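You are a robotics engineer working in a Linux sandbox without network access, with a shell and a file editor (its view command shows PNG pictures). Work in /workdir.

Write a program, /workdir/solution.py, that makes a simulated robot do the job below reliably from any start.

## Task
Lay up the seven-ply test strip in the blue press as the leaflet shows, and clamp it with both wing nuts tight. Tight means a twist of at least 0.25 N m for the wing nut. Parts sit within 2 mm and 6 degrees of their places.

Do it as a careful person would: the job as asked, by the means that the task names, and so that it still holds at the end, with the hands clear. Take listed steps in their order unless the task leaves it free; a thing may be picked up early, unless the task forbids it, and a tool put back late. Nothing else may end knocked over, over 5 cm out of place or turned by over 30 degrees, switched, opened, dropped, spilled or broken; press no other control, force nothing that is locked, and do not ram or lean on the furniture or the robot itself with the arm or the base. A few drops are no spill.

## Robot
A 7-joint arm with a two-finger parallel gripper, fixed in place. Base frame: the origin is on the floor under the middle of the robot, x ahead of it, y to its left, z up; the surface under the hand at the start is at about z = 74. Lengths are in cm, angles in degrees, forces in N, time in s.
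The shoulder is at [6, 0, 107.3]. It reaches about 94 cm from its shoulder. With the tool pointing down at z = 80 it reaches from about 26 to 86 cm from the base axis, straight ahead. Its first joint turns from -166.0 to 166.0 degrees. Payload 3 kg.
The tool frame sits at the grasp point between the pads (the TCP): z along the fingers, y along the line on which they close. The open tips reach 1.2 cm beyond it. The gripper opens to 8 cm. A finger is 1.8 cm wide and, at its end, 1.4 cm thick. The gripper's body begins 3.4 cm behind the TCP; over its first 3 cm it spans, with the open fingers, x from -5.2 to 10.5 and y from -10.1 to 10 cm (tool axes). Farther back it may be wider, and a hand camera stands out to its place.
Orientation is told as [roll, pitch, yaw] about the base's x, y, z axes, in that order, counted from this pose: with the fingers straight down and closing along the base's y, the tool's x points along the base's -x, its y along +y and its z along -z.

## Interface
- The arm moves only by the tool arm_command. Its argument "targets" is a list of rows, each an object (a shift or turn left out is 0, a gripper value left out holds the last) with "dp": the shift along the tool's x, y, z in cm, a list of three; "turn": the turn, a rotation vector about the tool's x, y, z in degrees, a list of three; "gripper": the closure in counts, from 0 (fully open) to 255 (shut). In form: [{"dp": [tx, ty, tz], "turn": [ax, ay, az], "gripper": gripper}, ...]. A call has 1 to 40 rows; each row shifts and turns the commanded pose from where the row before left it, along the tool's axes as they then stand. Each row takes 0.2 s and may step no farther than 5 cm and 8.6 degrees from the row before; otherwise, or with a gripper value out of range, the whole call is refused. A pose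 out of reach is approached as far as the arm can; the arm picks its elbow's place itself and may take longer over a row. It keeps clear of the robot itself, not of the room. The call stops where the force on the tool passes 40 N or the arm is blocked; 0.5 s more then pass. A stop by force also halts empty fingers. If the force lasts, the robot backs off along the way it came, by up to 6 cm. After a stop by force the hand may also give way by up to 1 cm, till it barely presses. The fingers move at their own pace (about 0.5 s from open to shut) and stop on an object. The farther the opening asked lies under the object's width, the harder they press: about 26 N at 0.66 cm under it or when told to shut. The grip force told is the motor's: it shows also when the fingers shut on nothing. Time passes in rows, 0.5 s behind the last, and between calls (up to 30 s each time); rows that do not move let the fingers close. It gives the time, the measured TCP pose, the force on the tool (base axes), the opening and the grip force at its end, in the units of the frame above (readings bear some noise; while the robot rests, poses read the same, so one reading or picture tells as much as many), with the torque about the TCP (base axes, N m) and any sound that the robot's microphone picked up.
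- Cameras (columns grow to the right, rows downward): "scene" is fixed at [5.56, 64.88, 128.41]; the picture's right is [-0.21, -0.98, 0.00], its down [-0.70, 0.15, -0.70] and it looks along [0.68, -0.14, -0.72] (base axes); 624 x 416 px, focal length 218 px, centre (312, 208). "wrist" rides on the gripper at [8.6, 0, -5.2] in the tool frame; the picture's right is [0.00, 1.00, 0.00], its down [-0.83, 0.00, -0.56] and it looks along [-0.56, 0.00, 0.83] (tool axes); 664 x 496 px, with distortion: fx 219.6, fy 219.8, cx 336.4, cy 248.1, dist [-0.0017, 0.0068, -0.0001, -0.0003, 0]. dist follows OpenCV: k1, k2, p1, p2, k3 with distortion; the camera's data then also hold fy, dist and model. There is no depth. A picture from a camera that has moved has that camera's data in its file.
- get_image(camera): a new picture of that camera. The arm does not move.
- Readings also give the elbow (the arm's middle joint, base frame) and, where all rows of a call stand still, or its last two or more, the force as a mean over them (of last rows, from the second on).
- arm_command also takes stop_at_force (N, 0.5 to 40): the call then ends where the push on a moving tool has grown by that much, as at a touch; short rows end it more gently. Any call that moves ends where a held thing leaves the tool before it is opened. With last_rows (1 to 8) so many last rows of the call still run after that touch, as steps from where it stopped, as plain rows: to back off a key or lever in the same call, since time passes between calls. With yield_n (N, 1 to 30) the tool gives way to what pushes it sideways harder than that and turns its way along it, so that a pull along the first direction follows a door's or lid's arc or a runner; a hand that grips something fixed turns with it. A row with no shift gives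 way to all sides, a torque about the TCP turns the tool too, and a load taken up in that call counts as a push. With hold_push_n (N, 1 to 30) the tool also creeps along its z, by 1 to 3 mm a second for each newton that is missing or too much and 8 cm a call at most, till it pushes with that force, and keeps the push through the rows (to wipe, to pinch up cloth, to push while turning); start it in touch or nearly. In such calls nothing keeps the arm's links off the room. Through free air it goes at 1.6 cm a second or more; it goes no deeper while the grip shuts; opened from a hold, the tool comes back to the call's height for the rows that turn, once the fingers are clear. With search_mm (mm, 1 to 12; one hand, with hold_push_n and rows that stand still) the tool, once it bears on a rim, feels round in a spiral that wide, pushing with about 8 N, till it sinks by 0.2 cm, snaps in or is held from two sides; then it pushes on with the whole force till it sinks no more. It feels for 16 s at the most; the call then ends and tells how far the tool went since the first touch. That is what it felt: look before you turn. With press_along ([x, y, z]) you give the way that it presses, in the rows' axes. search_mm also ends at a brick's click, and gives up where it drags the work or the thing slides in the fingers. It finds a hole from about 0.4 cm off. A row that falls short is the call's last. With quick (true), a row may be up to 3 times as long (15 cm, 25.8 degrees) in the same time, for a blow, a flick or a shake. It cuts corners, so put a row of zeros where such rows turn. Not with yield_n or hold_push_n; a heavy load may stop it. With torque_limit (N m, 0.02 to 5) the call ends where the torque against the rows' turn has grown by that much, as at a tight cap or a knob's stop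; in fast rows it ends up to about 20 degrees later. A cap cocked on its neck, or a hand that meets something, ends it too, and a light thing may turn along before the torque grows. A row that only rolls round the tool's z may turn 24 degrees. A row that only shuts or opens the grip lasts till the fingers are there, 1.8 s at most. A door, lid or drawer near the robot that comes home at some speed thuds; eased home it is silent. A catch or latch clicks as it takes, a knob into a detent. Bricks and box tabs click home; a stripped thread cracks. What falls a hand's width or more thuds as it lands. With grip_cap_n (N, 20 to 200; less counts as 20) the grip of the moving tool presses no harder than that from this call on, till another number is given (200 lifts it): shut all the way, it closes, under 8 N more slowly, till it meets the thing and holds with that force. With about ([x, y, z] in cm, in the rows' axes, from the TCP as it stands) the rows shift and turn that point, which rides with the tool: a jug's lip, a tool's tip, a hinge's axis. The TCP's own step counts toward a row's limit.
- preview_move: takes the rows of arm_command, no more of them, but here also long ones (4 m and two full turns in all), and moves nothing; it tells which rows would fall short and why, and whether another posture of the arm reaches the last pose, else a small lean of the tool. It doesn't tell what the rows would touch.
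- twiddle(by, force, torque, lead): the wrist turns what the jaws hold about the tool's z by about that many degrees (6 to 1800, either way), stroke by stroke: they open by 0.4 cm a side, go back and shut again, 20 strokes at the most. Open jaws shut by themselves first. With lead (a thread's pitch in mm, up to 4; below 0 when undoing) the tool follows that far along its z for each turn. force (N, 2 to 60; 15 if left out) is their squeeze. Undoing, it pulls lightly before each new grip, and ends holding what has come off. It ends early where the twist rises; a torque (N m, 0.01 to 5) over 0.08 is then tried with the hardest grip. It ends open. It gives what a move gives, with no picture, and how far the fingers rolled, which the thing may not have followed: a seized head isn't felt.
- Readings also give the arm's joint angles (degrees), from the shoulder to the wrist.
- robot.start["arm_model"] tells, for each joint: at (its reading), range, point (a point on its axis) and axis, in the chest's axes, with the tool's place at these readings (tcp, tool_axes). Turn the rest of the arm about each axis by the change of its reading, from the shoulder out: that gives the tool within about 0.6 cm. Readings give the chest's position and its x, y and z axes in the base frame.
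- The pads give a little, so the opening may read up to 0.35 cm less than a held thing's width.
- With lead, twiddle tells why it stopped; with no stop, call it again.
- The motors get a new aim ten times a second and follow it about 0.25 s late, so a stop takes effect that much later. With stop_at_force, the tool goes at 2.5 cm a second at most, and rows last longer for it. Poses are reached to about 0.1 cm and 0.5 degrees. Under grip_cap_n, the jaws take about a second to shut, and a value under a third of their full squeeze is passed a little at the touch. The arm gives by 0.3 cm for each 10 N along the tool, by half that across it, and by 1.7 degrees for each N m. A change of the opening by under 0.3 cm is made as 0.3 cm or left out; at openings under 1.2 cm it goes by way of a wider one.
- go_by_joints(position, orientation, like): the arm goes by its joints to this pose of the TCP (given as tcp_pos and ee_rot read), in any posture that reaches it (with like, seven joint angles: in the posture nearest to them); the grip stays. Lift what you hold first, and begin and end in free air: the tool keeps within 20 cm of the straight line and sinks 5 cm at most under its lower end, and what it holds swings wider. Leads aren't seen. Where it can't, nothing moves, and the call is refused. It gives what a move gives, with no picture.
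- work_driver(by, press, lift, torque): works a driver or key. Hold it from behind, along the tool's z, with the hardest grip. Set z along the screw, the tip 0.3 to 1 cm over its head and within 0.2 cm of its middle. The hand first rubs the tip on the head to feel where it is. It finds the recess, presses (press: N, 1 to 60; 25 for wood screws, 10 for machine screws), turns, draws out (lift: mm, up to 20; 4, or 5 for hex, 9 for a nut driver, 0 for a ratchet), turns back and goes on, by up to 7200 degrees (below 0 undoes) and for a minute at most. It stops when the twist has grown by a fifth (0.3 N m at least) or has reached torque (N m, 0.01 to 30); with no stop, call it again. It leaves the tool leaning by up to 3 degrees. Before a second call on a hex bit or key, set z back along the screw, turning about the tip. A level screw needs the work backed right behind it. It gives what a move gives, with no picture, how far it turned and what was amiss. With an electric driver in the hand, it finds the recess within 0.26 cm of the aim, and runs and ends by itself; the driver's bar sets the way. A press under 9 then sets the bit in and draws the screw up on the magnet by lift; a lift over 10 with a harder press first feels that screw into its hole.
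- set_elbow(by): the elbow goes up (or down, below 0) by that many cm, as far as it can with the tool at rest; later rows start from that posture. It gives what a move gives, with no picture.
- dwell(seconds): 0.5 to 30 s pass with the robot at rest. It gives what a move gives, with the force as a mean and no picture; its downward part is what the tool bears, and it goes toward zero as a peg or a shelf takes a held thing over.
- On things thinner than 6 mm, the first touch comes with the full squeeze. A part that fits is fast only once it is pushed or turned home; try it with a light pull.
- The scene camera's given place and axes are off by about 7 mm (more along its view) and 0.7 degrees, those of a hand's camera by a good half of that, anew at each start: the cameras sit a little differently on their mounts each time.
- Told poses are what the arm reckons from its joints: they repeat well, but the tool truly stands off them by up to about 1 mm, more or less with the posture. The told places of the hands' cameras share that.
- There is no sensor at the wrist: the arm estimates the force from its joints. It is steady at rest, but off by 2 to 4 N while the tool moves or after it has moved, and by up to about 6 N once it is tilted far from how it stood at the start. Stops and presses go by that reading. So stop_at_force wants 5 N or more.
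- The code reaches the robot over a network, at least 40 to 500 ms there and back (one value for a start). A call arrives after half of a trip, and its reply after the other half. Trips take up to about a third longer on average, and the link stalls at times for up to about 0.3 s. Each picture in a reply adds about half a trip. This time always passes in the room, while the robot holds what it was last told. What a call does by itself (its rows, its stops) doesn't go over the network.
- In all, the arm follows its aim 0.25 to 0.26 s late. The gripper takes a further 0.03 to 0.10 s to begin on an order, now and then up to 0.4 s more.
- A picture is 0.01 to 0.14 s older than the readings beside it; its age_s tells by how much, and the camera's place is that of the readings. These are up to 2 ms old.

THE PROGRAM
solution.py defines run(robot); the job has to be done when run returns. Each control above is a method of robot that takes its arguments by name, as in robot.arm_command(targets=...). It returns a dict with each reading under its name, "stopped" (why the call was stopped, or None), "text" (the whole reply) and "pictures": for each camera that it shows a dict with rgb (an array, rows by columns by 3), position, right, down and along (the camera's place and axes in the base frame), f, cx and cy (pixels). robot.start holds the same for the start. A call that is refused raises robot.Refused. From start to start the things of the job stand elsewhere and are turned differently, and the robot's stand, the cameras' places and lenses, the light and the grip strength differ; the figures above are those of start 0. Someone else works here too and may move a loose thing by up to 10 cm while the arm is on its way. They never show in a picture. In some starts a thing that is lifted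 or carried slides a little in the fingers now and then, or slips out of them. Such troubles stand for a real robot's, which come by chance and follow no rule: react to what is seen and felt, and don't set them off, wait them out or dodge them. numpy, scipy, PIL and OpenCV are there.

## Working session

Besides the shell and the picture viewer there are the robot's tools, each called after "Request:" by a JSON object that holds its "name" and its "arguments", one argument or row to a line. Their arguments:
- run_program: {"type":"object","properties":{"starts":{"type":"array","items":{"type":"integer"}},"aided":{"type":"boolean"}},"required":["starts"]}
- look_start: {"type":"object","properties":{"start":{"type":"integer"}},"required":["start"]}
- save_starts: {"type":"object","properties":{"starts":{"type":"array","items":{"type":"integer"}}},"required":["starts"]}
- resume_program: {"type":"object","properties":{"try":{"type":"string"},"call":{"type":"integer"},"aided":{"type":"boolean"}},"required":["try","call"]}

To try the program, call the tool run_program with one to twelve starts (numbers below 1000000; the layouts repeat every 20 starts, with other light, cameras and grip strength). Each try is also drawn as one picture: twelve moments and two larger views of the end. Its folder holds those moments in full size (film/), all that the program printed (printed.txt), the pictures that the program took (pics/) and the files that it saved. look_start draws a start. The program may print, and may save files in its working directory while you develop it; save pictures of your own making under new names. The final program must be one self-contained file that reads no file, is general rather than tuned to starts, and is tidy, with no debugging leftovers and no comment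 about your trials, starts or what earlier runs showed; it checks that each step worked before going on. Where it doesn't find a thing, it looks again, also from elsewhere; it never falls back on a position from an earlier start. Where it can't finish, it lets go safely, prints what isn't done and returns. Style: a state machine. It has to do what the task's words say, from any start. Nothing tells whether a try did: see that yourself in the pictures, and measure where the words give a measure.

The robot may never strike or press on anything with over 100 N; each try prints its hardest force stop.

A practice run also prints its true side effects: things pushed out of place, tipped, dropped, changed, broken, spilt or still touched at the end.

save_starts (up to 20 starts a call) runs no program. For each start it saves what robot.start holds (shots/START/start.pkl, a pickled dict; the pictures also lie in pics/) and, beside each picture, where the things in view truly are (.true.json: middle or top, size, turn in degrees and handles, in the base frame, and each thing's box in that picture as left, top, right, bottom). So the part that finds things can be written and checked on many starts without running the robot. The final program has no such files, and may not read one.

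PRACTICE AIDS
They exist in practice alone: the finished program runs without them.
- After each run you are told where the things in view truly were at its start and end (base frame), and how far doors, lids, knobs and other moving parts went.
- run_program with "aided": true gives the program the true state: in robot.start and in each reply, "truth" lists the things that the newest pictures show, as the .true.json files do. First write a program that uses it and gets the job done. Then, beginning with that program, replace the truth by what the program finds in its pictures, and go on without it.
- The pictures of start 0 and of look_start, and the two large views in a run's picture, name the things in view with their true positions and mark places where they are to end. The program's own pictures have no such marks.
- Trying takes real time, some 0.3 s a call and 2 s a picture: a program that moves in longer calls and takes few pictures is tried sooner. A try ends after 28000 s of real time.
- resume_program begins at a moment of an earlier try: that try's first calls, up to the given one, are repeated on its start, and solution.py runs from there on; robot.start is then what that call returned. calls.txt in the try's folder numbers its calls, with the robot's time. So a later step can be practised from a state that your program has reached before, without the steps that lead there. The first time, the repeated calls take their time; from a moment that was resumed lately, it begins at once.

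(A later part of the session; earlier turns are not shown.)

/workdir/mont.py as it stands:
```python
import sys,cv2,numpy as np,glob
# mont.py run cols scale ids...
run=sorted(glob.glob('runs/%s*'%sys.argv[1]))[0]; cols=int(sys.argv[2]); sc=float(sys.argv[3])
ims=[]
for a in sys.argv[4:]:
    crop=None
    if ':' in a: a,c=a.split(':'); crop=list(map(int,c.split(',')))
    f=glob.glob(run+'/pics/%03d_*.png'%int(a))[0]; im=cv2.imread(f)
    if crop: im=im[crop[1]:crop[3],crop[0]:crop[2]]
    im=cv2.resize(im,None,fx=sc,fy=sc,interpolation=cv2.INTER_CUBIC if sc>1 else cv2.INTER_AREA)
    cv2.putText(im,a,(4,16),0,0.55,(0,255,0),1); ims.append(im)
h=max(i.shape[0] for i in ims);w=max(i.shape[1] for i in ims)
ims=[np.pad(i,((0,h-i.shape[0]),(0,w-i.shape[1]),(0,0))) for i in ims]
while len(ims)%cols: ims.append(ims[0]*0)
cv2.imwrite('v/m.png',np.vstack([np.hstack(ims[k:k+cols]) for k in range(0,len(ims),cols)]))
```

```bash
cd /workdir; ls runs; cut -c1-210 runs/004*/printed.txt; ls runs/004*/pics/*.png | xargs -n1 basename | tr '\n' ' '
```

```text
002_start5
003_start5
004_start25
004_start45
004_start5
ik [  9.6   2.    0.  141.4  -0.   36.7 -80.4]
jgo [53.  8. 92.] err [ 0.    0.01 -0.03] [-0.1 -0.   0.1] None [-1.3, -1.7, 0.3] 8.01 2.3 [9.9, 2.1, -0.3, 141.4, -0.2, 36.6, -80.2]
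time_s: 2.3
tcp_pos: [53.0, 8.01, 91.97]
ee_rot: [0.0, 0.1, 90.1]
wrist_force: [-1.3, -1.7, 0.3]
wrist_torque: [0.04, -0.01, -0.2]
gripper_width: 8.01
grasp_force: 0.1
joint angles: [9.9, 2.1, -0.3, 141.4, -0.2, 36.6, -80.2]
elbow: [15.18, 1.6, 138.6]
chest position: [-0.01, -0.0, 107.28]
chest axes: [[1.0, 0.0001, 0.0], [-0.0001, 1.0, 0.0002], [0.0, -0.0002, 1.0]]
go [55. 12. 91.] err [ 0.01  0.02 -0.03] [-0.2  0.1  0.1] None [-2.1, -1.5, 2.1] 8.01 3.4 [12.0, 7.3, 1.8, 136.1, -0.6, 36.8, -75.8]
  settle [55. 12. 91.] err [ 0.   -0.03 -0.02] [ 0.2 -0.2 -0.2] None [-1.8, -0.3, 1.2] 8.01 4.5 [11.9, 7.1, 1.8, 136.4, -0.2, 36.3, -76.0]
  settle [55. 12. 91.] err [-0.01 -0.04  0.09] [-0.1 -0.   0.2] None [-1.8, -0.9, 2.6] 8.01 5.5 [11.9, 7.1, 1.8, 136.2, -0.5, 36.7, -76.1]
  settle [55. 12. 91.] err [-0.01  0.03 -0.06] [-0.1  0.  -0.1] None [-2.9, -1.3, 1.6] 8.01 6.6 [11.9, 7.3, 1.8, 136.2, -0.5, 36.5, -75.8]
  settle [55. 12. 91.] err [ 0.01  0.08 -0.01] [ 0.3  0.4 -0.1] None [-3.3, -0.2, 1.8] 8.01 7.6 [11.8, 7.4, 2.0, 136.0, 0.1, 37.0, -76.3]
go [52.  3. 93.] err [0.   0.04 0.  ] [ 0.4  0.3 -0.1] None [-2.2, 0.4, -0.1] 8.01 8.8 [6.2, -1.5, -2.5, 143.9, 0.6, 37.9, -86.7]
  settle [52.  3. 93.] err [ 0.05 -0.01  0.05] [ 0.   0.  -0.1] None [-2.1, -0.2, 0.4] 8.01 9.9 [6.2, -1.6, -2.5, 144.0, -0.2, 37.6, -86.1]
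  settle [52.  3. 93.] err [ 0.02  0.   -0.01] [ 0.   0.  -0.1] None [-1.6, -1.2, -0.1] 8.01 10.9 [6.2, -1.6, -2.5, 144.1, -0.2, 37.5, -86.1]
  settle [52.  3. 93.] err [ 0.01  0.   -0.05] [0.  0.  0.4] None [-1.2, -0.6, 0.2] 8.01 12.0 [6.2, -1.6, -2.5, 144.1, -0.2, 37.4, -86.6]
  settle [52.  3. 93.] err [0.   0.   0.03] [ 0.   0.  -0.1] None [-2.2, -0.5, 0.6] 8.01 13.1 [6.2, -1.7, -2.4, 144.1, -0.2, 37.5, -86.1]
go [55. 12. 91.] err [-0.09 -0.01  0.02] [-0.2  0.1 -0.2] None [-0.6, -0.7, 1.5] 8.01 14.3 [11.3, 7.1, 2.4, 136.3, -0.7, 36.7, -75.5]
  settle [55. 12. 91.] err [ 0.02 -0.03 -0.05] [ 0.  -0.1  0.1] None [1.4, -1.6, 1.5] 8.01 15.3 [11.2, 7.3, 2.5, 136.3, -0.6, 36.4, -75.9]
  settle [55. 12. 91.] err [ 0.04 -0.03 -0.01] [ 0.  -0.2  0.1] None [0.4, 0.1, 2.2] 8.01 16.4 [11.2, 7.2, 2.5, 136.3, -0.6, 36.3, -75.9]
  settle [55. 12. 91.] err [ 0.    0.01 -0.01] [-0.  -0.3  0. ] None [-1.7, 0.8, 1.2] 8.01 17.4 [11.2, 7.1, 2.6, 136.5, -0.6, 36.2, -75.8]
  settle [55. 12. 91.] err [ 0.01  0.02 -0.01] [ 0.1  0.3 -0.4] None [-0.2, -1.3, 0.4] 8.01 18.5 [11.1, 7.3, 2.6, 136.0, -0.3, 37.0, -75.7]
go [52.  3. 93.] err [-0.03  0.07  0.08] [ 0.2  0.2 -0.3] None [-1.5, 0.3, -0.1] 8.01 19.7 [5.6, -1.7, -1.8, 143.9, 0.3, 38.0, -86.1]
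  settle [52.  3. 93.] err [ 0.   -0.02 -0.08] [-0.2 -0.   0.3] None [-0.5, -0.2, -0.3] 8.01 20.8 [5.6, -1.5, -1.8, 144.1, -0.4, 37.5, -86.3]
  settle [52.  3. 93.] err [ 0.02 -0.01  0.1 ] [-0.2  0.   0. ] None [-1.6, -2.5, -0.6] 8.01 21.9 [5.6, -1.7, -1.8, 144.0, -0.4, 37.7, -85.9]
  settle [52.  3. 93.] err [ 0.01 -0.01  0.  ] [ 0.3  0.1 -0.1] None [-2.4, -1.1, 1.8] 8.01 22.9 [5.5, -1.6, -1.9, 144.0, 0.5, 37.7, -86.6]
  settle [52.  3. 93.] err [ 0.    0.01 -0.02] [-0.  -0.3 -0.1] None [-1.4, -1.6, 1.2] 8.01 23.9 [5.6, -1.7, -1.8, 144.3, -0.1, 37.1, -86.1]
ik [ 19.4   6.5   0.  137.4  -0.   36.1 -70.6]
jgo [53.   16.6  90.87] err [ 0.02 -0.1   0.02] [-0.  -0.3 -0.1] None [-0.2, -0.8, 1.0] 8.01 25.9 [13.5, 6.4, 5.8, 137.7, -1.2, 35.7, -69.6]
ik [ -0.7   3.6   0.  141.5  -0.   35.   84.3]
jgo [53.75 -0.57 90.87] err [ 0.01  0.06 -0.04] [ 0.11 -0.09 -0.  ] None [-1.2, -0.5, 2.3] 8.01 31.4 [10.7, 3.6, -11.2, 141.6, 1.4, 34.8, 83.4]
ik [ 10.2  -1.3   0.  145.9  -0.   35.5  10.2]
jgo [50.6   8.   91.87] err [0.02 0.07 0.02] [ 0.1 -0.2  0.2] None [-1.7, 0.3, 1.0] 8.01 34.1 [14.4, -1.3, -4.2, 145.9, 0.0, 35.2, 10.0]
ik [ -5.1   2.2   0.  147.4  -0.   30.4  -5.1]
jgo [50.6  -4.   88.87] err [ 0.02  0.01 -0.03] [ 0.2 -0.2  0. ] None [0.8, -0.1, 0.5] 8.01 35.7 [6.5, 2.3, -11.5, 147.5, 1.4, 30.1, -6.2]
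ik [ 24.1   7.8   0.  139.6  -0.   32.6  24.1]
jgo [50.6  20.   88.87] err [-0.01 -0.07 -0.01] [-0.2  0.1  0. ] None [-1.1, -1.2, 0.7] 8.01 38.3 [22.1, 7.8, 1.9, 139.6, -0.7, 32.8, 24.6]
ik [  1.2  -1.8   0.  161.5 -56.3   0.5  57.4]
jgo [45.84  8.   88.12] err [ 0.05 -0.13  0.01] [-0.09  0.1   0.07] None [-1.3, 0.9, 0.8] 8.01 40.7 [14.9, -1.7, -14.0, 161.3, -57.2, 0.9, 57.8]
ik [-14.2  -0.3   0.  168.3 -26.1 -13.6  12.6]
jgo [45.96 -4.   87.99] err [-0.01  0.02  0.03] [ 0.18 -0.   -0.02] None [-1.5, -0.7, 0.8] 8.01 43.6 [5.9, -0.4, -20.3, 168.2, -26.7, -13.6, 12.9]
ik [ 19.3   3.4   0.  151.2 -78.9   8.2  96.4]
jgo [45.96 20.   87.99] err [ 0.07 -0.01 -0.03] [-0.18  0.2   0.02] None [-1.8, -3.2, 2.1] 8.01 46.6 [26.1, 3.6, -6.7, 151.3, -77.5, 7.9, 95.2]
ik [  7.5  19.9   0.  107.2   3.8  82.7   6. ]
jgo [56.88  8.   95.26] err [0.09 0.04 0.06] [ 0.  -0.1  0.1] None [-1.3, 0.1, -1.9] 8.01 49.8 [5.6, 20.0, 2.1, 107.1, 3.1, 82.6, 6.5]
ik [ 14.8  11.4   0.  126.7  -0.   41.9 -30.2]
jgo [59.08 14.08 92.87] err [0.06 0.03 0.  ] [0.07 0.21 0.1 ] None [-0.1, -1.0, 0.1] 8.01 51.8 [13.9, 11.6, 1.0, 126.4, -0.1, 42.3, -30.1]
ik [  2.1   8.8   0.  130.4  -0.   40.8  47.1]
jgo [59.08  1.92 92.87] err [-0.01  0.01  0.03] [ 0.14 -0.14 -0.1 ] None [-2.5, 1.9, 2.6] 8.01 54.7 [4.2, 8.7, -2.1, 130.5, 0.7, 40.6, 46.6]
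ik [ 17.    1.7   0.  132.6  -0.   45.7  17. ]
jgo [55. 15. 97.] err [0.01 0.05 0.04] [-0.1  0.1  0. ] None [-0.1, -0.1, 0.2] 8.01 56.5 [10.2, 1.8, 6.8, 132.4, -0.3, 46.0, 17.3]
ik [ 17.9  27.2   0.  112.7  -0.   40.1  18. ]
jgo [64.6  19.   86.87] err [0.09 0.02 0.01] [-0.2  0.2  0.1] None [-0.5, -1.4, 1.9] 8.01 58.1 [17.4, 27.4, 0.6, 112.4, -0.5, 40.6, 18.2]
ik [ 19.5  30.4   0.  112.7  -0.   36.9 -70.5]
jgo [64.   20.6  83.87] err [ 0.02 -0.06 -0.02] [ 0.   0.1 -0.1] None [-1.4, 0.7, 0.9] 8.01 61.2 [17.9, 30.5, 1.6, 112.6, -1.4, 37.0, -69.5]
ik [14.8 50.7  0.  70.4  6.2 83.2 12.7]
jgo [69.63 19.   85.72] err [ 0.01  0.03 -0.01] [ 0.  -0.2  0. ] None [-0.5, -0.1, -0.3] 8.01 64.2 [14.8, 50.5, 0.0, 70.8, 6.2, 82.8, 12.7]
ik [ 18.4  27.3   0.  112.6  -0.   40.2  98.5]
jgo [64.49 19.53 86.87] err [ 0.03 -0.03  0.02] [ 0.05 -0.3  -0.1 ] None [-0.6, -1.4, 1.8] 8.01 67.2 [19.0, 27.1, -0.5, 112.8, 0.2, 39.7, 98.4]
go [64.49 19.53 94.87] err [ 0.04 -0.01  0.  ] [-0.1  -0.02  0.  ] None [0.8, -0.2, -1.0] 8.01 68.5 [19.2, 19.6, -0.8, 111.1, 0.2, 49.3, 98.3]
ik [43.6 57.9  0.  64.4 -0.  57.7 43.6]
jgo [61.6  53.   82.87] err [0.01 0.04 0.  ] [-0.   0.1  0.1] None [-1.0, -2.1, 1.7] 8.01 70.7 [43.1, 58.0, 0.8, 64.1, -0.7, 58.0, 43.8]
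ik [ 43.5  56.3   0.   67.3  -0.   56.4 -16.5]
jgo [61.3  52.45 82.87] err [-0.01  0.02  0.01] [-0.05 -0.09  0.  ] None [-2.6, -0.3, 0.9] 8.01 73.2 [43.7, 56.3, -0.3, 67.3, 0.2, 56.4, -16.6]
ik [ 50.1  40.    0.   95.3 -27.5  34.6  71.6]
jgo [53.84 54.   86.12] err [ 0.02 -0.01 -0.02] [-0.28 -0.2  -0.  ] None [-0.9, -3.0, 1.9] 8.01 76.3 [50.8, 40.1, -0.7, 95.3, -27.2, 34.6, 71.4]
ik [52.1 32.3  0.  93.9 -0.  53.8  7.1]
jgo [48.08 54.08 92.87] err [0.03 0.06 0.04] [ 0.07 -0.07 -0.  ] None [-1.3, -0.5, 1.0] 8.01 78.8 [51.1, 32.3, 1.2, 93.8, -0.8, 53.7, 7.6]
ik [ 61.   21.5   0.  111.4  -0.   47.1 -74. ]
jgo [35.92 54.08 92.87] err [ 0.01  0.07 -0.01] [0.07 0.07 0.  ] None [-0.4, 0.8, 0.2] 8.01 81.8 [59.0, 21.6, 2.2, 111.3, -1.0, 47.1, -73.3]
ik [ 44.9  17.9   0.  117.   -0.   45.1  89.9]
jgo [48.08 41.92 92.87] err [ 0.02  0.03 -0.01] [0.28 0.   0.2 ] None [0.5, -0.3, 0.6] 8.01 86.7 [46.6, 17.9, -1.9, 117.1, 1.1, 44.8, 88.9]
ik [57.2 25.3  0.  97.2 -0.  57.6 69.3]
jgo [42. 56. 98.] err [-0.03  0.04  0.03] [0.22 0.06 0.2 ] None [-0.3, 0.2, 0.9] 8.01 88.5 [56.5, 25.2, 0.9, 97.3, -0.3, 57.4, 69.3]
ik [ 57.2  25.2   0.   97.2  -0.   57.5 -20.7]
jgo [42. 56. 98.] err [0.   0.   0.02] [ 0.04  0.2  -0.1 ] None [-1.6, 0.9, 0.1] 8.01 91.7 [54.6, 25.3, 3.0, 97.1, -1.4, 57.7, -19.9]
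ik [  57.2   25.2    0.    97.2   -0.    57.6 -110.8]
jgo [42. 56. 98.] err [0.03 0.   0.01] [0.12 0.08 0.2 ] None [-2.7, 1.1, 1.2] 8.01 94.8 [54.7, 25.3, 2.9, 97.2, -1.3, 57.5, -110.2]
ik None
Traceback (most recent call last):
  File "solution.py", line 83, in run
    a.jgo([42,56,98],rot(*r)); a.pic('scene')
    ~~~~~^^^^^^^^^^^^^^^^^^^^
  File "solution.py", line 57, in jgo
    o=s.take(s.r.go_by_joints(position=p.tolist(),orientation=eul(R).tolist(),like=q.tolist())); s.rep('jgo',p,R); s.p=p;s.R=R; return o
                                                                                   ^^^^^^^^
AttributeError: 'NoneType' object has no attribute 'tolist'
ik [  9.7   1.9   0.  141.4   0.   36.6 -80.3]
jgo [53.  8. 92.] err [ 0.03 -0.01  0.04] [-0.1 -0.   0.1] None [-0.1, -0.2, 0.2] 7.99 2.3 [9.8, 2.0, -0.2, 141.3, -0.2, 36.7, -80.2]
time_s: 2.3
tcp_pos: [53.03, 7.99, 92.04]
ee_rot: [0.0, 0.1, 90.1]
wrist_force: [-0.1, -0.2, 0.2]
wrist_torque: [-0.1, -0.23, 0.11]
gripper_width: 7.99
grasp_force: 0.2
joint angles: [9.8, 2.0, -0.2, 141.3, -0.2, 36.7, -80.2]
elbow: [15.2, 1.58, 138.6]
chest position: [0.01, 0.01, 107.29]
chest axes: [[1.0, 0.0001, 0.0], [-0.0001, 1.0, 0.0], [0.0, 0.0, 1.0]]
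go [55. 12. 91.] err [-0.06  0.08  0.02] [-0.1  0.  -0.1] None [0.6, -0.3, 0.4] 7.99 3.2 [12.0, 7.1, 1.8, 136.3, -0.6, 36.6, -75.6]
  settle [55. 12. 91.] err [ 0.09 -0.09  0.  ] [-0.1  0.  -0.1] None [-1.8, -0.4, 0.4] 7.99 4.2 [11.9, 7.3, 1.7, 136.1, -0.5, 36.6, -75.9]
  settle [55. 12. 91.] err [-0.02  0.03 -0.01] [-0.1 -0.   0.2] None [0.4, -0.9, -0.1] 7.99 5.2 [12.0, 7.2, 1.8, 136.3, -0.5, 36.5, -76.1]
  settle [55. 12. 91.] err [-0.03  0.02  0.03] [0.4 0.  0.2] None [0.0, 0.0, 0.4] 7.99 6.1 [11.8, 7.1, 1.9, 136.3, 0.2, 36.4, -76.7]
  settle [55. 12. 91.] err [ 0.02 -0.06 -0.02] [-0.1 -0.1 -0.1] None [-0.1, 0.7, 0.4] 7.99 7.1 [11.9, 7.2, 1.8, 136.3, -0.6, 36.4, -75.8]
go [52.  3. 93.] err [-0.04 -0.05 -0.01] [ 0.1 -0.2 -0. ] None [-0.1, 0.0, -0.5] 7.99 8.2 [6.3, -1.7, -2.6, 144.3, 0.0, 37.3, -86.3]
  settle [52.  3. 93.] err [ 0.05 -0.03  0.02] [-0.1 -0.1 -0.1] None [-1.3, -0.7, 1.6] 7.99 9.2 [6.3, -1.6, -2.6, 144.1, -0.3, 37.5, -86.0]
  settle [52.  3. 93.] err [-0.05  0.03 -0.04] [-0.1 -0.1 -0.1] None [-1.3, 0.5, 1.8] 7.99 10.1 [6.3, -1.7, -2.5, 144.2, -0.3, 37.4, -85.9]
  settle [52.  3. 93.] err [ 0.02 -0.03  0.03] [ 0.2  0.3 -0.1] None [0.9, -0.4, 1.4] 7.99 11.1 [6.3, -1.5, -2.6, 143.8, 0.3, 38.0, -86.5]
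  settle [52.  3. 93.] err [ 0.02 -0.01  0.  ] [-0.1 -0.1 -0.1] None [-0.4, -0.9, -0.2] 7.99 12.1 [6.3, -1.6, -2.6, 144.1, -0.3, 37.4, -86.0]
go [55. 12. 91.] err [-0.06  0.06 -0.1 ] [-0.3  0.2  0.2] None [0.0, 0.0, 0.6] 7.99 13.2 [11.5, 7.3, 2.4, 136.2, -1.0, 36.7, -75.6]
  settle [55. 12. 91.] err [0.   0.01 0.04] [ 0.1 -0.1 -0.1] None [-0.2, -0.7, 0.1] 7.99 14.2 [11.3, 7.1, 2.4, 136.3, -0.4, 36.5, -75.9]
  settle [55. 12. 91.] err [-0.01  0.    0.01] [ 0.1 -0.2  0.1] None [-0.7, -0.7, 0.3] 7.99 15.1 [11.3, 7.1, 2.4, 136.4, -0.4, 36.3, -76.1]
  settle [55. 12. 91.] err [ 0.03  0.02 -0.03] [-0.3  0.1 -0.2] None [0.3, -0.3, 0.7] 7.99 16.1 [11.4, 7.4, 2.4, 136.0, -0.9, 36.8, -75.3]
  settle [55. 12. 91.] err [ 0.01 -0.02  0.  ] [0.2 0.1 0.1] None [-0.5, -0.3, 0.9] 7.99 17.0 [11.2, 7.2, 2.5, 136.2, -0.1, 36.6, -76.4]
go [52.  3. 93.] err [ 0.   -0.05 -0.04] [0.4 0.  0.1] None [0.8, -0.5, 0.4] 7.99 18.3 [5.5, -1.6, -1.9, 144.1, 0.6, 37.4, -87.0]
  settle [52.  3. 93.] err [0.06 0.02 0.  ] [-0.2  0.1 -0. ] None [0.3, 0.5, 1.0] 7.99 19.2 [5.6, -1.5, -1.8, 143.9, -0.3, 37.7, -86.0]
  settle [52.  3. 93.] err [ 0.04 -0.01  0.04] [-0.2  0.1 -0. ] None [-0.2, -0.7, 0.5] 7.99 20.2 [5.6, -1.6, -1.8, 143.9, -0.3, 37.8, -86.0]
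  settle [52.  3. 93.] err [-0.07  0.    0.  ] [ 0.1 -0.1  0.1] None [-1.4, 1.1, 0.8] 7.99 21.4 [5.6, -1.8, -1.9, 144.3, 0.1, 37.3, -86.5]
  settle [52.  3. 93.] err [ 0.   -0.03  0.  ] [ 0.1 -0.1 -0.2] None [-0.4, -0.6, 1.4] 7.99 22.5 [5.5, -1.7, -1.9, 144.2, 0.1, 37.4, -86.2]
ik [ 19.5   6.5   0.  137.5  -0.   36.  -70.5]
jgo [53.   16.6  90.87] err [ 0.02  0.08 -0.09] [-0.1  0.2  0.1] None [-0.2, -0.6, 0.8] 7.99 23.7 [13.6, 6.7, 5.8, 137.3, -1.2, 36.2, -69.7]
ik [ -0.7   3.5   0.  141.5   0.   35.   84.3]
jgo [53.75 -0.57 90.87] err [ 0.01 -0.03 -0.03] [ 0.11 -0.09  0.1 ] None [-0.8, 0.0, 0.3] 7.99 28.2 [-1.4, 3.6, 0.6, 141.6, 0.1, 34.7, 84.1]
ik [ 10.2  -1.3   0.  145.9   0.   35.4  10.2]
jgo [50.6   8.   91.87] err [-0.02  0.04  0.03] [ 0.  -0.2  0. ] None [0.1, -1.1, 0.9] 7.99 30.8 [3.3, -1.4, 6.9, 146.0, 0.3, 35.2, 10.0]
ik [ -5.1   2.2   0.  147.5  -0.   30.3  -5.1]
jgo [50.6  -4.   88.87] err [-0.05 -0.06 -0.01] [ 0.1 -0.1 -0.2] None [-1.0, 0.9, 1.0] 7.99 32.2 [-4.4, 2.2, -0.8, 147.6, 0.3, 30.1, -5.2]
ik [ 24.2   7.8   0.  139.7  -0.   32.6  24.2]
jgo [50.6  20.   88.87] err [ 0.04 -0.05  0.  ] [-0.  -0.1 -0.2] None [-0.6, -0.1, 0.4] 7.99 34.7 [23.8, 7.8, 0.3, 139.7, -0.1, 32.4, 24.4]
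ik [  1.2  -1.8   0.  161.5 -56.4   0.5  57.5]
jgo [45.84  8.   88.12] err [ 0.01 -0.07  0.01] [-0.09 -0.   -0.03] None [0.2, -0.1, 0.1] 7.99 37.7 [16.1, -1.7, -15.3, 161.1, -58.5, 1.0, 59.1]
ik [-14.1  -0.4   0.  168.3 -26.  -13.6  12.5]
jgo [45.96 -4.   87.99] err [-0.05  0.02  0.02] [-0.  -0.  -0.1] None [0.0, -0.5, 0.6] 7.99 39.6 [7.7, -0.6, -21.3, 168.6, -23.8, -13.5, 10.9]
ik [ 19.3   3.4   0.  151.2 -78.9   8.2  96.5]
jgo [45.96 20.   87.99] err [-0.04  0.06  0.  ] [-0.09 -0.1  -0.04] None [0.6, 0.1, 0.5] 7.99 42.5 [25.7, 3.4, -6.2, 151.2, -78.9, 8.0, 96.7]
ik [  7.5  19.9   0.  107.2   3.8  82.6   6. ]
jgo [56.88  8.   95.26] err [0.03 0.   0.  ] [-0.  -0.1 -0.2] None [-0.1, -0.4, -0.3] 7.99 45.5 [6.5, 19.9, 1.0, 107.3, 3.6, 82.5, 6.4]
ik [ 14.9  11.4   0.  126.7  -0.   41.9 -30.1]
jgo [59.08 14.08 92.87] err [-0.    0.01  0.02] [-0.07  0.07  0.2 ] None [0.8, 0.3, 0.9] 7.99 47.3 [12.0, 11.5, 2.9, 126.6, -0.9, 42.1, -29.7]
ik [  2.1   8.8   0.  130.4  -0.   40.8  47.1]
jgo [59.08  1.92 92.87] err [0.02 0.02 0.01] [ 0.07 -0.21  0.1 ] None [0.5, 1.1, 2.2] 7.99 50.0 [6.0, 8.8, -3.9, 130.5, 1.0, 40.5, 46.3]
ik [ 17.    1.7   0.  132.6   0.   45.7  17. ]
jgo [55. 15. 97.] err [ 0.05 -0.03 -0.03] [-0.1 -0.2 -0. ] None [0.7, 0.6, 0.3] 7.99 52.3 [12.0, 1.8, 5.0, 132.6, -0.4, 45.4, 17.3]
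ik [ 18.   27.1   0.  112.8  -0.   40.1  18. ]
jgo [64.6  19.   86.87] err [-0.01  0.01 -0.03] [-0.1 -0.2 -0. ] None [0.0, -0.7, 0.2] 7.99 54.5 [17.4, 27.2, 0.6, 112.9, -0.7, 39.8, 18.5]
ik [ 19.6  30.4   0.  112.8  -0.   36.8 -70.4]
jgo [64.   20.6  83.87] err [-0.04 -0.06 -0.01] [ 0.   0.2 -0.1] None [0.2, -0.3, 1.0] 7.99 57.4 [17.5, 30.5, 2.1, 112.6, -1.7, 37.1, -69.3]
ik [14.8 50.7  0.  70.5  6.2 83.1 12.7]
jgo [69.63 19.   85.72] err [-0.02  0.    0.01] [ 0.   0.1 -0.1] None [-0.5, -0.8, 0.3] 7.99 60.2 [14.7, 50.7, 0.1, 70.4, 6.2, 83.3, 12.8]
ik [ 18.5  27.2   0.  112.6  -0.   40.1  98.5]
jgo [64.49 19.53 86.87] err [-0.06  0.03  0.02] [-0.08 -0.12  0.  ] None [0.1, -0.3, 1.4] 7.99 63.1 [19.5, 27.2, -1.0, 112.8, 0.5, 40.0, 98.3]
go [64.49 19.53 94.87] err [-0.05 -0.   -0.07] [-0.1  -0.02  0.1 ] None [-0.4, 0.0, -0.3] 7.99 64.2 [19.7, 19.5, -1.3, 111.2, 0.4, 49.3, 98.2]
ik [43.6 57.8  0.  64.5 -0.  57.7 43.6]
jgo [61.6  53.   82.87] err [ 0.07 -0.01  0.01] [ 0.1 -0.1 -0.1] None [0.0, -0.3, 0.7] 7.99 67.0 [43.5, 57.8, 0.1, 64.5, -0.1, 57.5, 43.8]
ik [ 43.5  56.3   0.   67.4  -0.   56.4 -16.5]
jgo [61.3  52.45 82.87] err [-0.03 -0.01 -0.04] [-0.1  -0.17  0.1 ] None [0.7, 0.4, 1.6] 7.99 70.0 [43.0, 56.3, 0.8, 67.4, -1.0, 56.3, -16.1]
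ik [ 50.1  40.    0.   95.4 -27.5  34.6  71.6]
jgo [53.84 54.   86.12] err [-0.01  0.06  0.03] [ 0.  -0.1  0.1] None [-0.2, 0.2, 0.3] 7.99 73.0 [50.7, 40.1, -0.6, 95.3, -27.1, 34.5, 71.3]
ik [52.1 32.3  0.  93.9 -0.  53.8  7.1]
jgo [48.08 54.08 92.87] err [ 0.02  0.02 -0.02] [ 0.07 -0.07 -0.2 ] None [0.4, -1.0, 0.7] 7.99 75.3 [51.4, 32.4, 0.8, 93.9, -0.5, 53.7, 7.6]
ik [ 61.1  21.5   0.  111.4  -0.   47.1 -73.9]
jgo [35.92 54.08 92.87] err [-0.03 -0.   -0.03] [ 0.   0.  -0.1] None [0.2, 0.1, 0.4] 7.99 78.1 [58.2, 21.6, 3.0, 111.4, -1.5, 47.1, -72.9]
ik [ 44.9  17.9   0.  117.   -0.   45.1  89.9]
jgo [48.08 41.92 92.87] err [-0.02  0.04  0.04] [ 0.07 -0.21  0.2 ] None [-0.6, 0.5, 0.1] 7.99 82.8 [45.7, 17.8, -0.8, 117.1, 0.3, 44.9, 89.5]
ik [57.3 25.3  0.  97.2 -0.  57.5 69.3]
jgo [42. 56. 98.] err [ 0.03 -0.07  0.03] [-0.08  0.12 -0.1 ] None [0.2, 0.7, 0.3] 7.99 85.0 [56.2, 25.3, 1.2, 97.2, -0.5, 57.7, 69.6]
ik [ 57.3  25.2   0.   97.2  -0.   57.5 -20.7]
jgo [42. 56. 98.] err [-0.06  0.02  0.03] [ 0.2  -0.04  0.  ] None [0.3, 0.1, 0.9] 7.99 88.7 [55.1, 25.2, 2.5, 97.4, -1.2, 57.3, -19.9]
ik [  57.3   25.2    0.    97.2   -0.    57.5 -110.7]
jgo [42. 56. 98.] err [-0.06  0.   -0.02] [-0.18  0.14  0.3 ] None [0.7, -0.5, 1.0] 7.99 91.7 [54.8, 25.4, 2.9, 97.1, -1.4, 57.8, -110.1]
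ik None
Traceback (most recent call last):
  File "solution.py", line 83, in run
    a.jgo([42,56,98],rot(*r)); a.pic('scene')
    ~~~~~^^^^^^^^^^^^^^^^^^^^
  File "solution.py", line 57, in jgo
    o=s.take(s.r.go_by_joints(position=p.tolist(),orientation=eul(R).tolist(),like=q.tolist())); s.rep('jgo',p,R); s.p=p;s.R=R; return o
                                                                                   ^^^^^^^^
AttributeError: 'NoneType' object has no attribute 'tolist'
ik [  9.7   2.    0.  141.4   0.   36.6 -80.3]
jgo [53.  8. 92.] err [ 0.01  0.02 -0.05] [-0.1  0.   0. ] None [-0.5, 0.0, -0.1] 8.0 2.7 [9.7, 2.1, 0.1, 141.4, -0.1, 36.6, -80.2]
time_s: 2.7
tcp_pos: [53.01, 8.02, 91.95]
ee_rot: [0.0, 0.1, 90.0]
wrist_force: [-0.5, 0.0, -0.1]
wrist_torque: [0.02, -0.25, 0.1]
gripper_width: 8.0
grasp_force: 0.0
joint angles: [9.7, 2.1, 0.1, 141.4, -0.1, 36.6, -80.2]
elbow: [15.31, 1.58, 138.61]
chest position: [-0.0, -0.0, 107.3]
chest axes: [[1.0, 0.0, 0.0], [0.0, 1.0, 0.0], [0.0, 0.0, 1.0]]
go [55. 12. 91.] err [-0.04  0.   -0.04] [-0.2  0.1 -0.1] None [-2.4, 1.4, -0.7] 8.0 3.8 [11.8, 7.2, 2.0, 136.2, -0.6, 36.7, -75.6]
  settle [55. 12. 91.] err [ 0.04 -0.01  0.01] [0.2 0.1 0.2] None [-1.5, 2.9, -0.2] 8.0 4.9 [11.6, 7.2, 2.1, 136.1, 0.0, 36.6, -76.5]
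  settle [55. 12. 91.] err [-0.04 -0.02  0.05] [-0.2  0.  -0.3] None [-1.7, 2.8, -0.8] 8.0 6.0 [11.8, 7.1, 2.0, 136.3, -0.8, 36.7, -75.3]
  settle [55. 12. 91.] err [ 0.06 -0.01  0.  ] [0.1 0.  0.3] None [-2.1, 1.0, -0.3] 8.0 7.1 [11.6, 7.3, 2.1, 136.1, -0.2, 36.6, -76.5]
  settle [55. 12. 91.] err [ 0.    0.06 -0.02] [ 0.1 -0.  -0.3] None [-3.1, 1.6, -0.8] 8.0 8.2 [11.7, 7.2, 2.1, 136.3, -0.2, 36.5, -75.8]
go [52.  3. 93.] err [-0.04  0.   -0.11] [ 0.3 -0.1 -0.3] None [-0.4, 0.3, -0.4] 8.0 9.4 [6.1, -1.6, -2.4, 144.2, 0.4, 37.3, -86.3]
  settle [52.  3. 93.] err [-0.03  0.06  0.07] [-0.3 -0.1  0.2] None [-0.7, -1.3, 0.2] 8.0 10.5 [6.1, -1.8, -2.3, 144.1, -0.7, 37.5, -85.8]
  settle [52.  3. 93.] err [ 0.   -0.01  0.02] [0.1 0.  0.2] None [-0.4, -1.1, 1.1] 8.0 11.6 [6.1, -1.6, -2.4, 144.1, 0.1, 37.5, -86.6]
  settle [52.  3. 93.] err [ 0.04 -0.03 -0.07] [ 0.1 -0.  -0.3] None [-0.7, -0.6, 1.3] 8.0 12.7 [6.0, -1.5, -2.4, 144.1, 0.1, 37.4, -86.1]
  settle [52.  3. 93.] err [-0.01  0.03  0.06] [0.1 0.  0.2] None [-1.2, -0.1, 0.9] 8.0 13.8 [6.1, -1.7, -2.4, 144.1, 0.1, 37.6, -86.6]
go [55. 12. 91.] err [-0.07  0.02  0.01] [-0.   0.1  0.2] None [-0.3, 0.1, 0.7] 8.0 15.1 [11.3, 7.2, 2.5, 136.3, -0.5, 36.7, -76.0]
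  settle [55. 12. 91.] err [ 0.06 -0.01  0.05] [-0.2 -0.1  0.1] None [-0.6, -0.4, 1.0] 8.0 16.3 [11.3, 7.2, 2.5, 136.1, -0.9, 36.6, -75.6]
  settle [55. 12. 91.] err [-0.02  0.    0.02] [ 0.1 -0.1  0.1] None [-2.3, -0.3, -1.3] 8.0 17.4 [11.1, 7.1, 2.6, 136.4, -0.3, 36.4, -76.1]
  settle [55. 12. 91.] err [-0.03 -0.02 -0.1 ] [ 0.2 -0.1 -0.4] None [-1.3, -1.6, -1.2] 8.0 18.5 [11.1, 7.2, 2.6, 136.4, -0.3, 36.3, -75.7]
  settle [55. 12. 91.] err [-0.01 -0.02  0.02] [-0.2  0.2  0.1] None [-2.1, -1.4, 0.4] 8.0 19.7 [11.2, 7.2, 2.6, 136.1, -0.8, 37.0, -75.7]
go [52.  3. 93.] err [0.03 0.   0.06] [-0.1  0.1  0.2] None [-0.8, 1.3, 0.2] 8.0 21.0 [5.6, -1.6, -1.9, 143.9, -0.2, 37.8, -86.2]
  settle [52.  3. 93.] err [0.02 0.03 0.06] [-0.2  0.2 -0.2] None [-2.2, 1.3, -1.4] 8.0 22.1 [5.6, -1.6, -1.8, 143.8, -0.4, 38.0, -85.6]
  settle [52.  3. 93.] err [ 0.04 -0.03 -0.08] [ 0.2 -0.2  0.3] None [-2.1, -0.9, -1.4] 8.0 23.2 [5.6, -1.5, -1.9, 144.1, 0.2, 37.2, -86.8]
  settle [52.  3. 93.] err [-0.04  0.    0.04] [ 0.1  0.1 -0.1] None [-2.1, -1.5, 0.1] 8.0 24.2 [5.6, -1.7, -1.9, 144.0, 0.1, 37.8, -86.3]
  settle [52.  3. 93.] err [0.05 0.03 0.04] [-0.3  0.1 -0.1] None [-0.6, -0.8, 0.5] 8.0 25.3 [5.6, -1.5, -1.8, 143.9, -0.6, 37.7, -85.5]
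ik [ 19.4   6.5   0.  137.4   0.   36.  -70.6]
jgo [53.   16.6  90.87] err [ 0.02 -0.07  0.  ] [ 0.  -0.2  0.1] None [-2.0, -0.7, 0.1] 8.0 27.3 [13.5, 6.5, 5.9, 137.6, -1.3, 35.9, -69.8]
ik [ -0.7   3.6   0.  141.5   0.   34.9  84.3]
jgo [53.75 -0.57 90.87] err [ 0.    0.02 -0.06] [-0.2  -0.02 -0.1 ] None [-2.8, -0.3, -1.6] 8.0 32.9 [10.7, 3.7, -11.2, 141.5, 1.0, 34.8, 83.8]
ik [ 10.2  -1.3   0.  145.9   0.   35.4  10.2]
jgo [50.6   8.   91.87] err [ 0.03  0.06 -0.03] [ 0.2  0.1 -0. ] None [-1.6, -0.7, -0.6] 8.0 35.8 [14.4, -1.2, -4.2, 145.8, 0.2, 35.5, 10.0]
ik [ -5.1   2.2   0.  147.5   0.   30.3  -5.1]
jgo [50.6  -4.   88.87] err [0.   0.01 0.04] [ 0.1  0.2 -0.1] None [-1.3, 0.6, 1.0] 8.0 37.5 [6.4, 2.3, -11.4, 147.3, 1.0, 30.7, -5.8]
ik [ 24.2   7.8   0.  139.7   0.   32.6  24.2]
jgo [50.6  20.   88.87] err [0.03 0.1  0.02] [-0.2  0.2  0. ] None [-0.5, 2.1, 1.5] 8.0 39.4 [22.2, 7.9, 2.0, 139.3, -0.7, 33.0, 24.9]
ik [  1.1  -1.7   0.  161.5 -56.6   0.5  57.7]
jgo [45.84  8.   88.12] err [-0.06 -0.06  0.03] [-0.09 -0.1   0.07] None [-1.9, -0.7, -1.6] 8.0 41.9 [14.4, -1.8, -13.6, 161.2, -58.6, 0.8, 59.2]
ik [-14.1  -0.3   0.  168.3 -25.9 -13.6  12.4]
jgo [45.96 -4.   87.99] err [ 0.02 -0.02  0.  ] [ 0.09  0.2  -0.06] None [-0.1, -0.5, 0.3] 8.0 44.1 [5.3, -0.4, -19.6, 168.1, -26.5, -13.2, 12.9]
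ik [ 19.3   3.5   0.  151.2 -79.    8.2  96.5]
jgo [45.96 20.   87.99] err [0.01 0.03 0.01] [-0.09 -0.1   0.06] None [-1.9, 0.0, -1.4] 8.0 47.3 [25.3, 3.4, -5.9, 151.3, -78.7, 8.0, 96.4]
ik [  7.5  19.9   0.  107.3   3.8  82.6   6. ]
jgo [56.88  8.   95.26] err [0.04 0.03 0.  ] [-0.09  0.1   0.15] None [-0.2, 0.1, 0.1] 8.0 50.6 [6.5, 20.1, 1.1, 107.1, 3.3, 82.7, 6.2]
ik [ 14.9  11.4   0.  126.7   0.   41.9 -30.1]
jgo [59.08 14.08 92.87] err [-0.01  0.05 -0.05] [-0.21  0.07 -0.2 ] None [-0.9, 1.6, 0.1] 8.0 52.7 [14.3, 11.5, 0.6, 126.6, -0.5, 42.0, -29.5]
ik [  2.1   8.8   0.  130.4   0.   40.8  47.1]
jgo [59.08  1.92 92.87] err [-0.02 -0.01  0.02] [ 0.21 -0.07  0.2 ] None [-2.4, -0.2, 1.1] 8.0 55.8 [6.2, 8.8, -4.1, 130.5, 1.2, 40.7, 46.0]
ik [ 17.    1.7   0.  132.6   0.   45.7  17. ]
jgo [55. 15. 97.] err [-0.02 -0.02  0.01] [-0.2  0.2  0.2] None [-1.6, -0.2, 0.4] 8.0 57.7 [12.2, 1.8, 4.9, 132.4, -0.4, 46.0, 17.1]
ik [ 18.   27.2   0.  112.8   0.   40.1  18. ]
jgo [64.6  19.   86.87] err [0.03 0.04 0.01] [-0.1  0.2  0. ] None [-1.3, 0.3, 0.7] 8.0 59.3 [17.6, 27.3, 0.4, 112.5, -0.4, 40.4, 18.3]
ik [ 19.5  30.5   0.  112.7   0.   36.8 -70.4]
jgo [64.   20.6  83.87] err [ 0.01 -0.03 -0.01] [ 0.1 -0.  -0.1] None [-0.3, 0.1, 1.4] 8.0 62.5 [18.1, 30.4, 1.5, 112.8, -1.1, 36.8, -69.7]
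ik [14.8 50.7  0.  70.5  6.2 83.1 12.7]
jgo [69.63 19.   85.72] err [ 0.02  0.04 -0.03] [-0.09  0.1  -0.26] None [0.0, 1.3, -0.4] 8.0 65.7 [15.2, 50.9, -0.5, 70.2, 6.7, 83.3, 12.8]
ik [ 18.5  27.3   0.  112.6   0.   40.1  98.5]
jgo [64.49 19.53 86.87] err [-0.   -0.03  0.03] [-0.21  0.06 -0.  ] None [-1.1, 0.2, 0.1] 8.0 68.8 [19.2, 27.2, -0.8, 112.5, 0.3, 40.4, 98.3]
go [64.49 19.53 94.87] err [-0.04 -0.01 -0.01] [-0.23  0.16  0.1 ] None [-1.8, 0.9, -0.6] 8.0 70.2 [19.5, 19.6, -1.0, 111.0, 0.2, 49.6, 98.3]
ik [43.6 57.8  0.  64.5  0.  57.7 43.6]
jgo [61.6  53.   82.87] err [-0.02 -0.01  0.01] [-0.3  0.1 -0.1] None [-0.8, 0.9, 1.0] 8.0 72.5 [43.5, 58.0, 0.3, 64.0, -0.4, 58.2, 43.9]
ik [ 43.5  56.3   0.   67.3   0.   56.4 -16.5]
jgo [61.3  52.45 82.87] err [0.03 0.03 0.02] [-0.04  0.14  0.1 ] None [-1.7, 1.3, 0.4] 8.0 75.2 [43.6, 56.5, -0.2, 66.9, 0.3, 56.6, -16.8]
ik [ 50.1  40.1   0.   95.4 -27.5  34.6  71.6]
jgo [53.84 54.   86.12] err [0.02 0.03 0.03] [ 0.  -0.1  0. ] None [-0.9, -0.3, 0.1] 8.0 78.4 [50.8, 40.0, -0.7, 95.4, -26.9, 34.4, 71.3]
ik [52.1 32.3  0.  93.9  0.  53.8  7.1]
jgo [48.08 54.08 92.87] err [-0.03  0.01  0.02] [ 0.07 -0.21 -0.1 ] None [0.1, 0.1, 1.0] 8.0 81.1 [51.1, 32.2, 1.3, 94.0, -1.0, 53.6, 7.8]
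ik [ 61.   21.5   0.  111.4   0.   47.1 -74. ]
jgo [35.92 54.08 92.87] err [-0.01 -0.   -0.01] [ 0.07  0.21 -0.1 ] None [-1.1, 0.2, 1.3] 8.0 84.2 [58.5, 21.5, 2.7, 111.4, -1.0, 47.1, -73.2]
ik [ 44.9  17.9   0.  117.    0.   45.1  89.9]
jgo [48.08 41.92 92.87] err [-0.02  0.   -0.03] [ 0.   -0.14  0.1 ] None [-1.1, -0.7, -0.6] 8.0 89.2 [46.5, 17.9, -1.6, 117.1, 0.5, 45.0, 89.4]
ik [57.3 25.3  0.  97.2  0.  57.5 69.3]
jgo [42. 56. 98.] err [-0.03  0.03  0.  ] [0.04 0.2  0.4 ] None [-0.2, 1.1, 0.4] 8.0 90.9 [56.3, 25.4, 1.0, 97.0, -0.4, 57.7, 69.1]
ik [ 57.3  25.3   0.   97.2   0.   57.5 -20.7]
jgo [42. 56. 98.] err [-0.05 -0.02 -0.01] [ 0.02  0.1  -0.  ] None [-1.3, -0.2, 0.2] 8.0 94.2 [54.2, 25.3, 3.5, 97.3, -1.7, 57.5, -19.7]
ik [  57.3   25.3    0.    97.2    0.    57.5 -110.7]
jgo [42. 56. 98.] err [-0.02  0.02  0.04] [ 0.08 -0.12  0.2 ] None [-1.3, 0.1, 0.9] 8.0 97.5 [54.9, 25.2, 2.8, 97.3, -1.5, 57.4, -110.1]
ik None
Traceback (most recent call last):
  File "solution.py", line 83, in run
    a.jgo([42,56,98],rot(*r)); a.pic('scene')
    ~~~~~^^^^^^^^^^^^^^^^^^^^
  File "solution.py", line 57, in jgo
    o=s.take(s.r.go_by_joints(position=p.tolist(),orientation=eul(R).tolist(),like=q.tolist())); s.rep('jgo',p,R); s.p=p;s.R=R; return o
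                                                                                   ^^^^^^^^
AttributeError: 'NoneType' object has no attribute 'tolist'
000_scene.png 000_wrist.png 027_wrist.png 030_wrist.png 032_wrist.png 034_wrist.png 037_wrist.png 039_wrist.png 042_wrist.png 044_wrist.png 047_wrist.png 049_wrist.png 051_wrist.png 055_wrist.png 058_wrist.png 060_wrist.png 063_wrist.png 066_wrist.png 069_wrist.png 071_wrist.png 074_wrist.png 076_wrist.png 079_wrist.png 081_scene.png 083_scene.png 085_scene.png 000_scene.png 000_wrist.png 027_wrist.png 030_wrist.png 032_wrist.png 034_wrist.png 037_wrist.png 039_wrist.png 041_wrist.png 044_wrist.png 046_wrist.png 048_wrist.png 051_wrist.png 054_wrist.png 057_wrist.png 059_wrist.png 062_wrist.png 065_wrist.png 068_wrist.png 070_wrist.png 073_wrist.png 075_wrist.png 078_wrist.png 080_scene.png 082_scene.png 084_scene.png 000_scene.png 000_wrist.png 027_wrist.png 030_wrist.png 032_wrist.png 034_wrist.png 037_wrist.png 039_wrist.png 041_wrist.png 044_wrist.png 046_wrist.png 049_wrist.png 051_wrist.png 055_wrist.png 057_wrist.png 060_wrist.png 062_wrist.png 066_wrist.png 068_wrist.png 071_wrist.png 073_wrist.png 076_wrist.png 078_wrist.png 081_scene.png 083_scene.png 085_scene.png 
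```

```bash
cd /workdir; python3 mont.py 004_start5 3 1.5 81:0,60,420,340 83:0,60,420,340 85:0,60,420,340 55:220,100,440,300 57:220,80,440,280 60:220,100,440,300; cp v/m.png v/a.png;  python3 mont.py 004_start5 3 0.9 37 39 41 44 66 68 71 73 76
```

```text
(no output)
```

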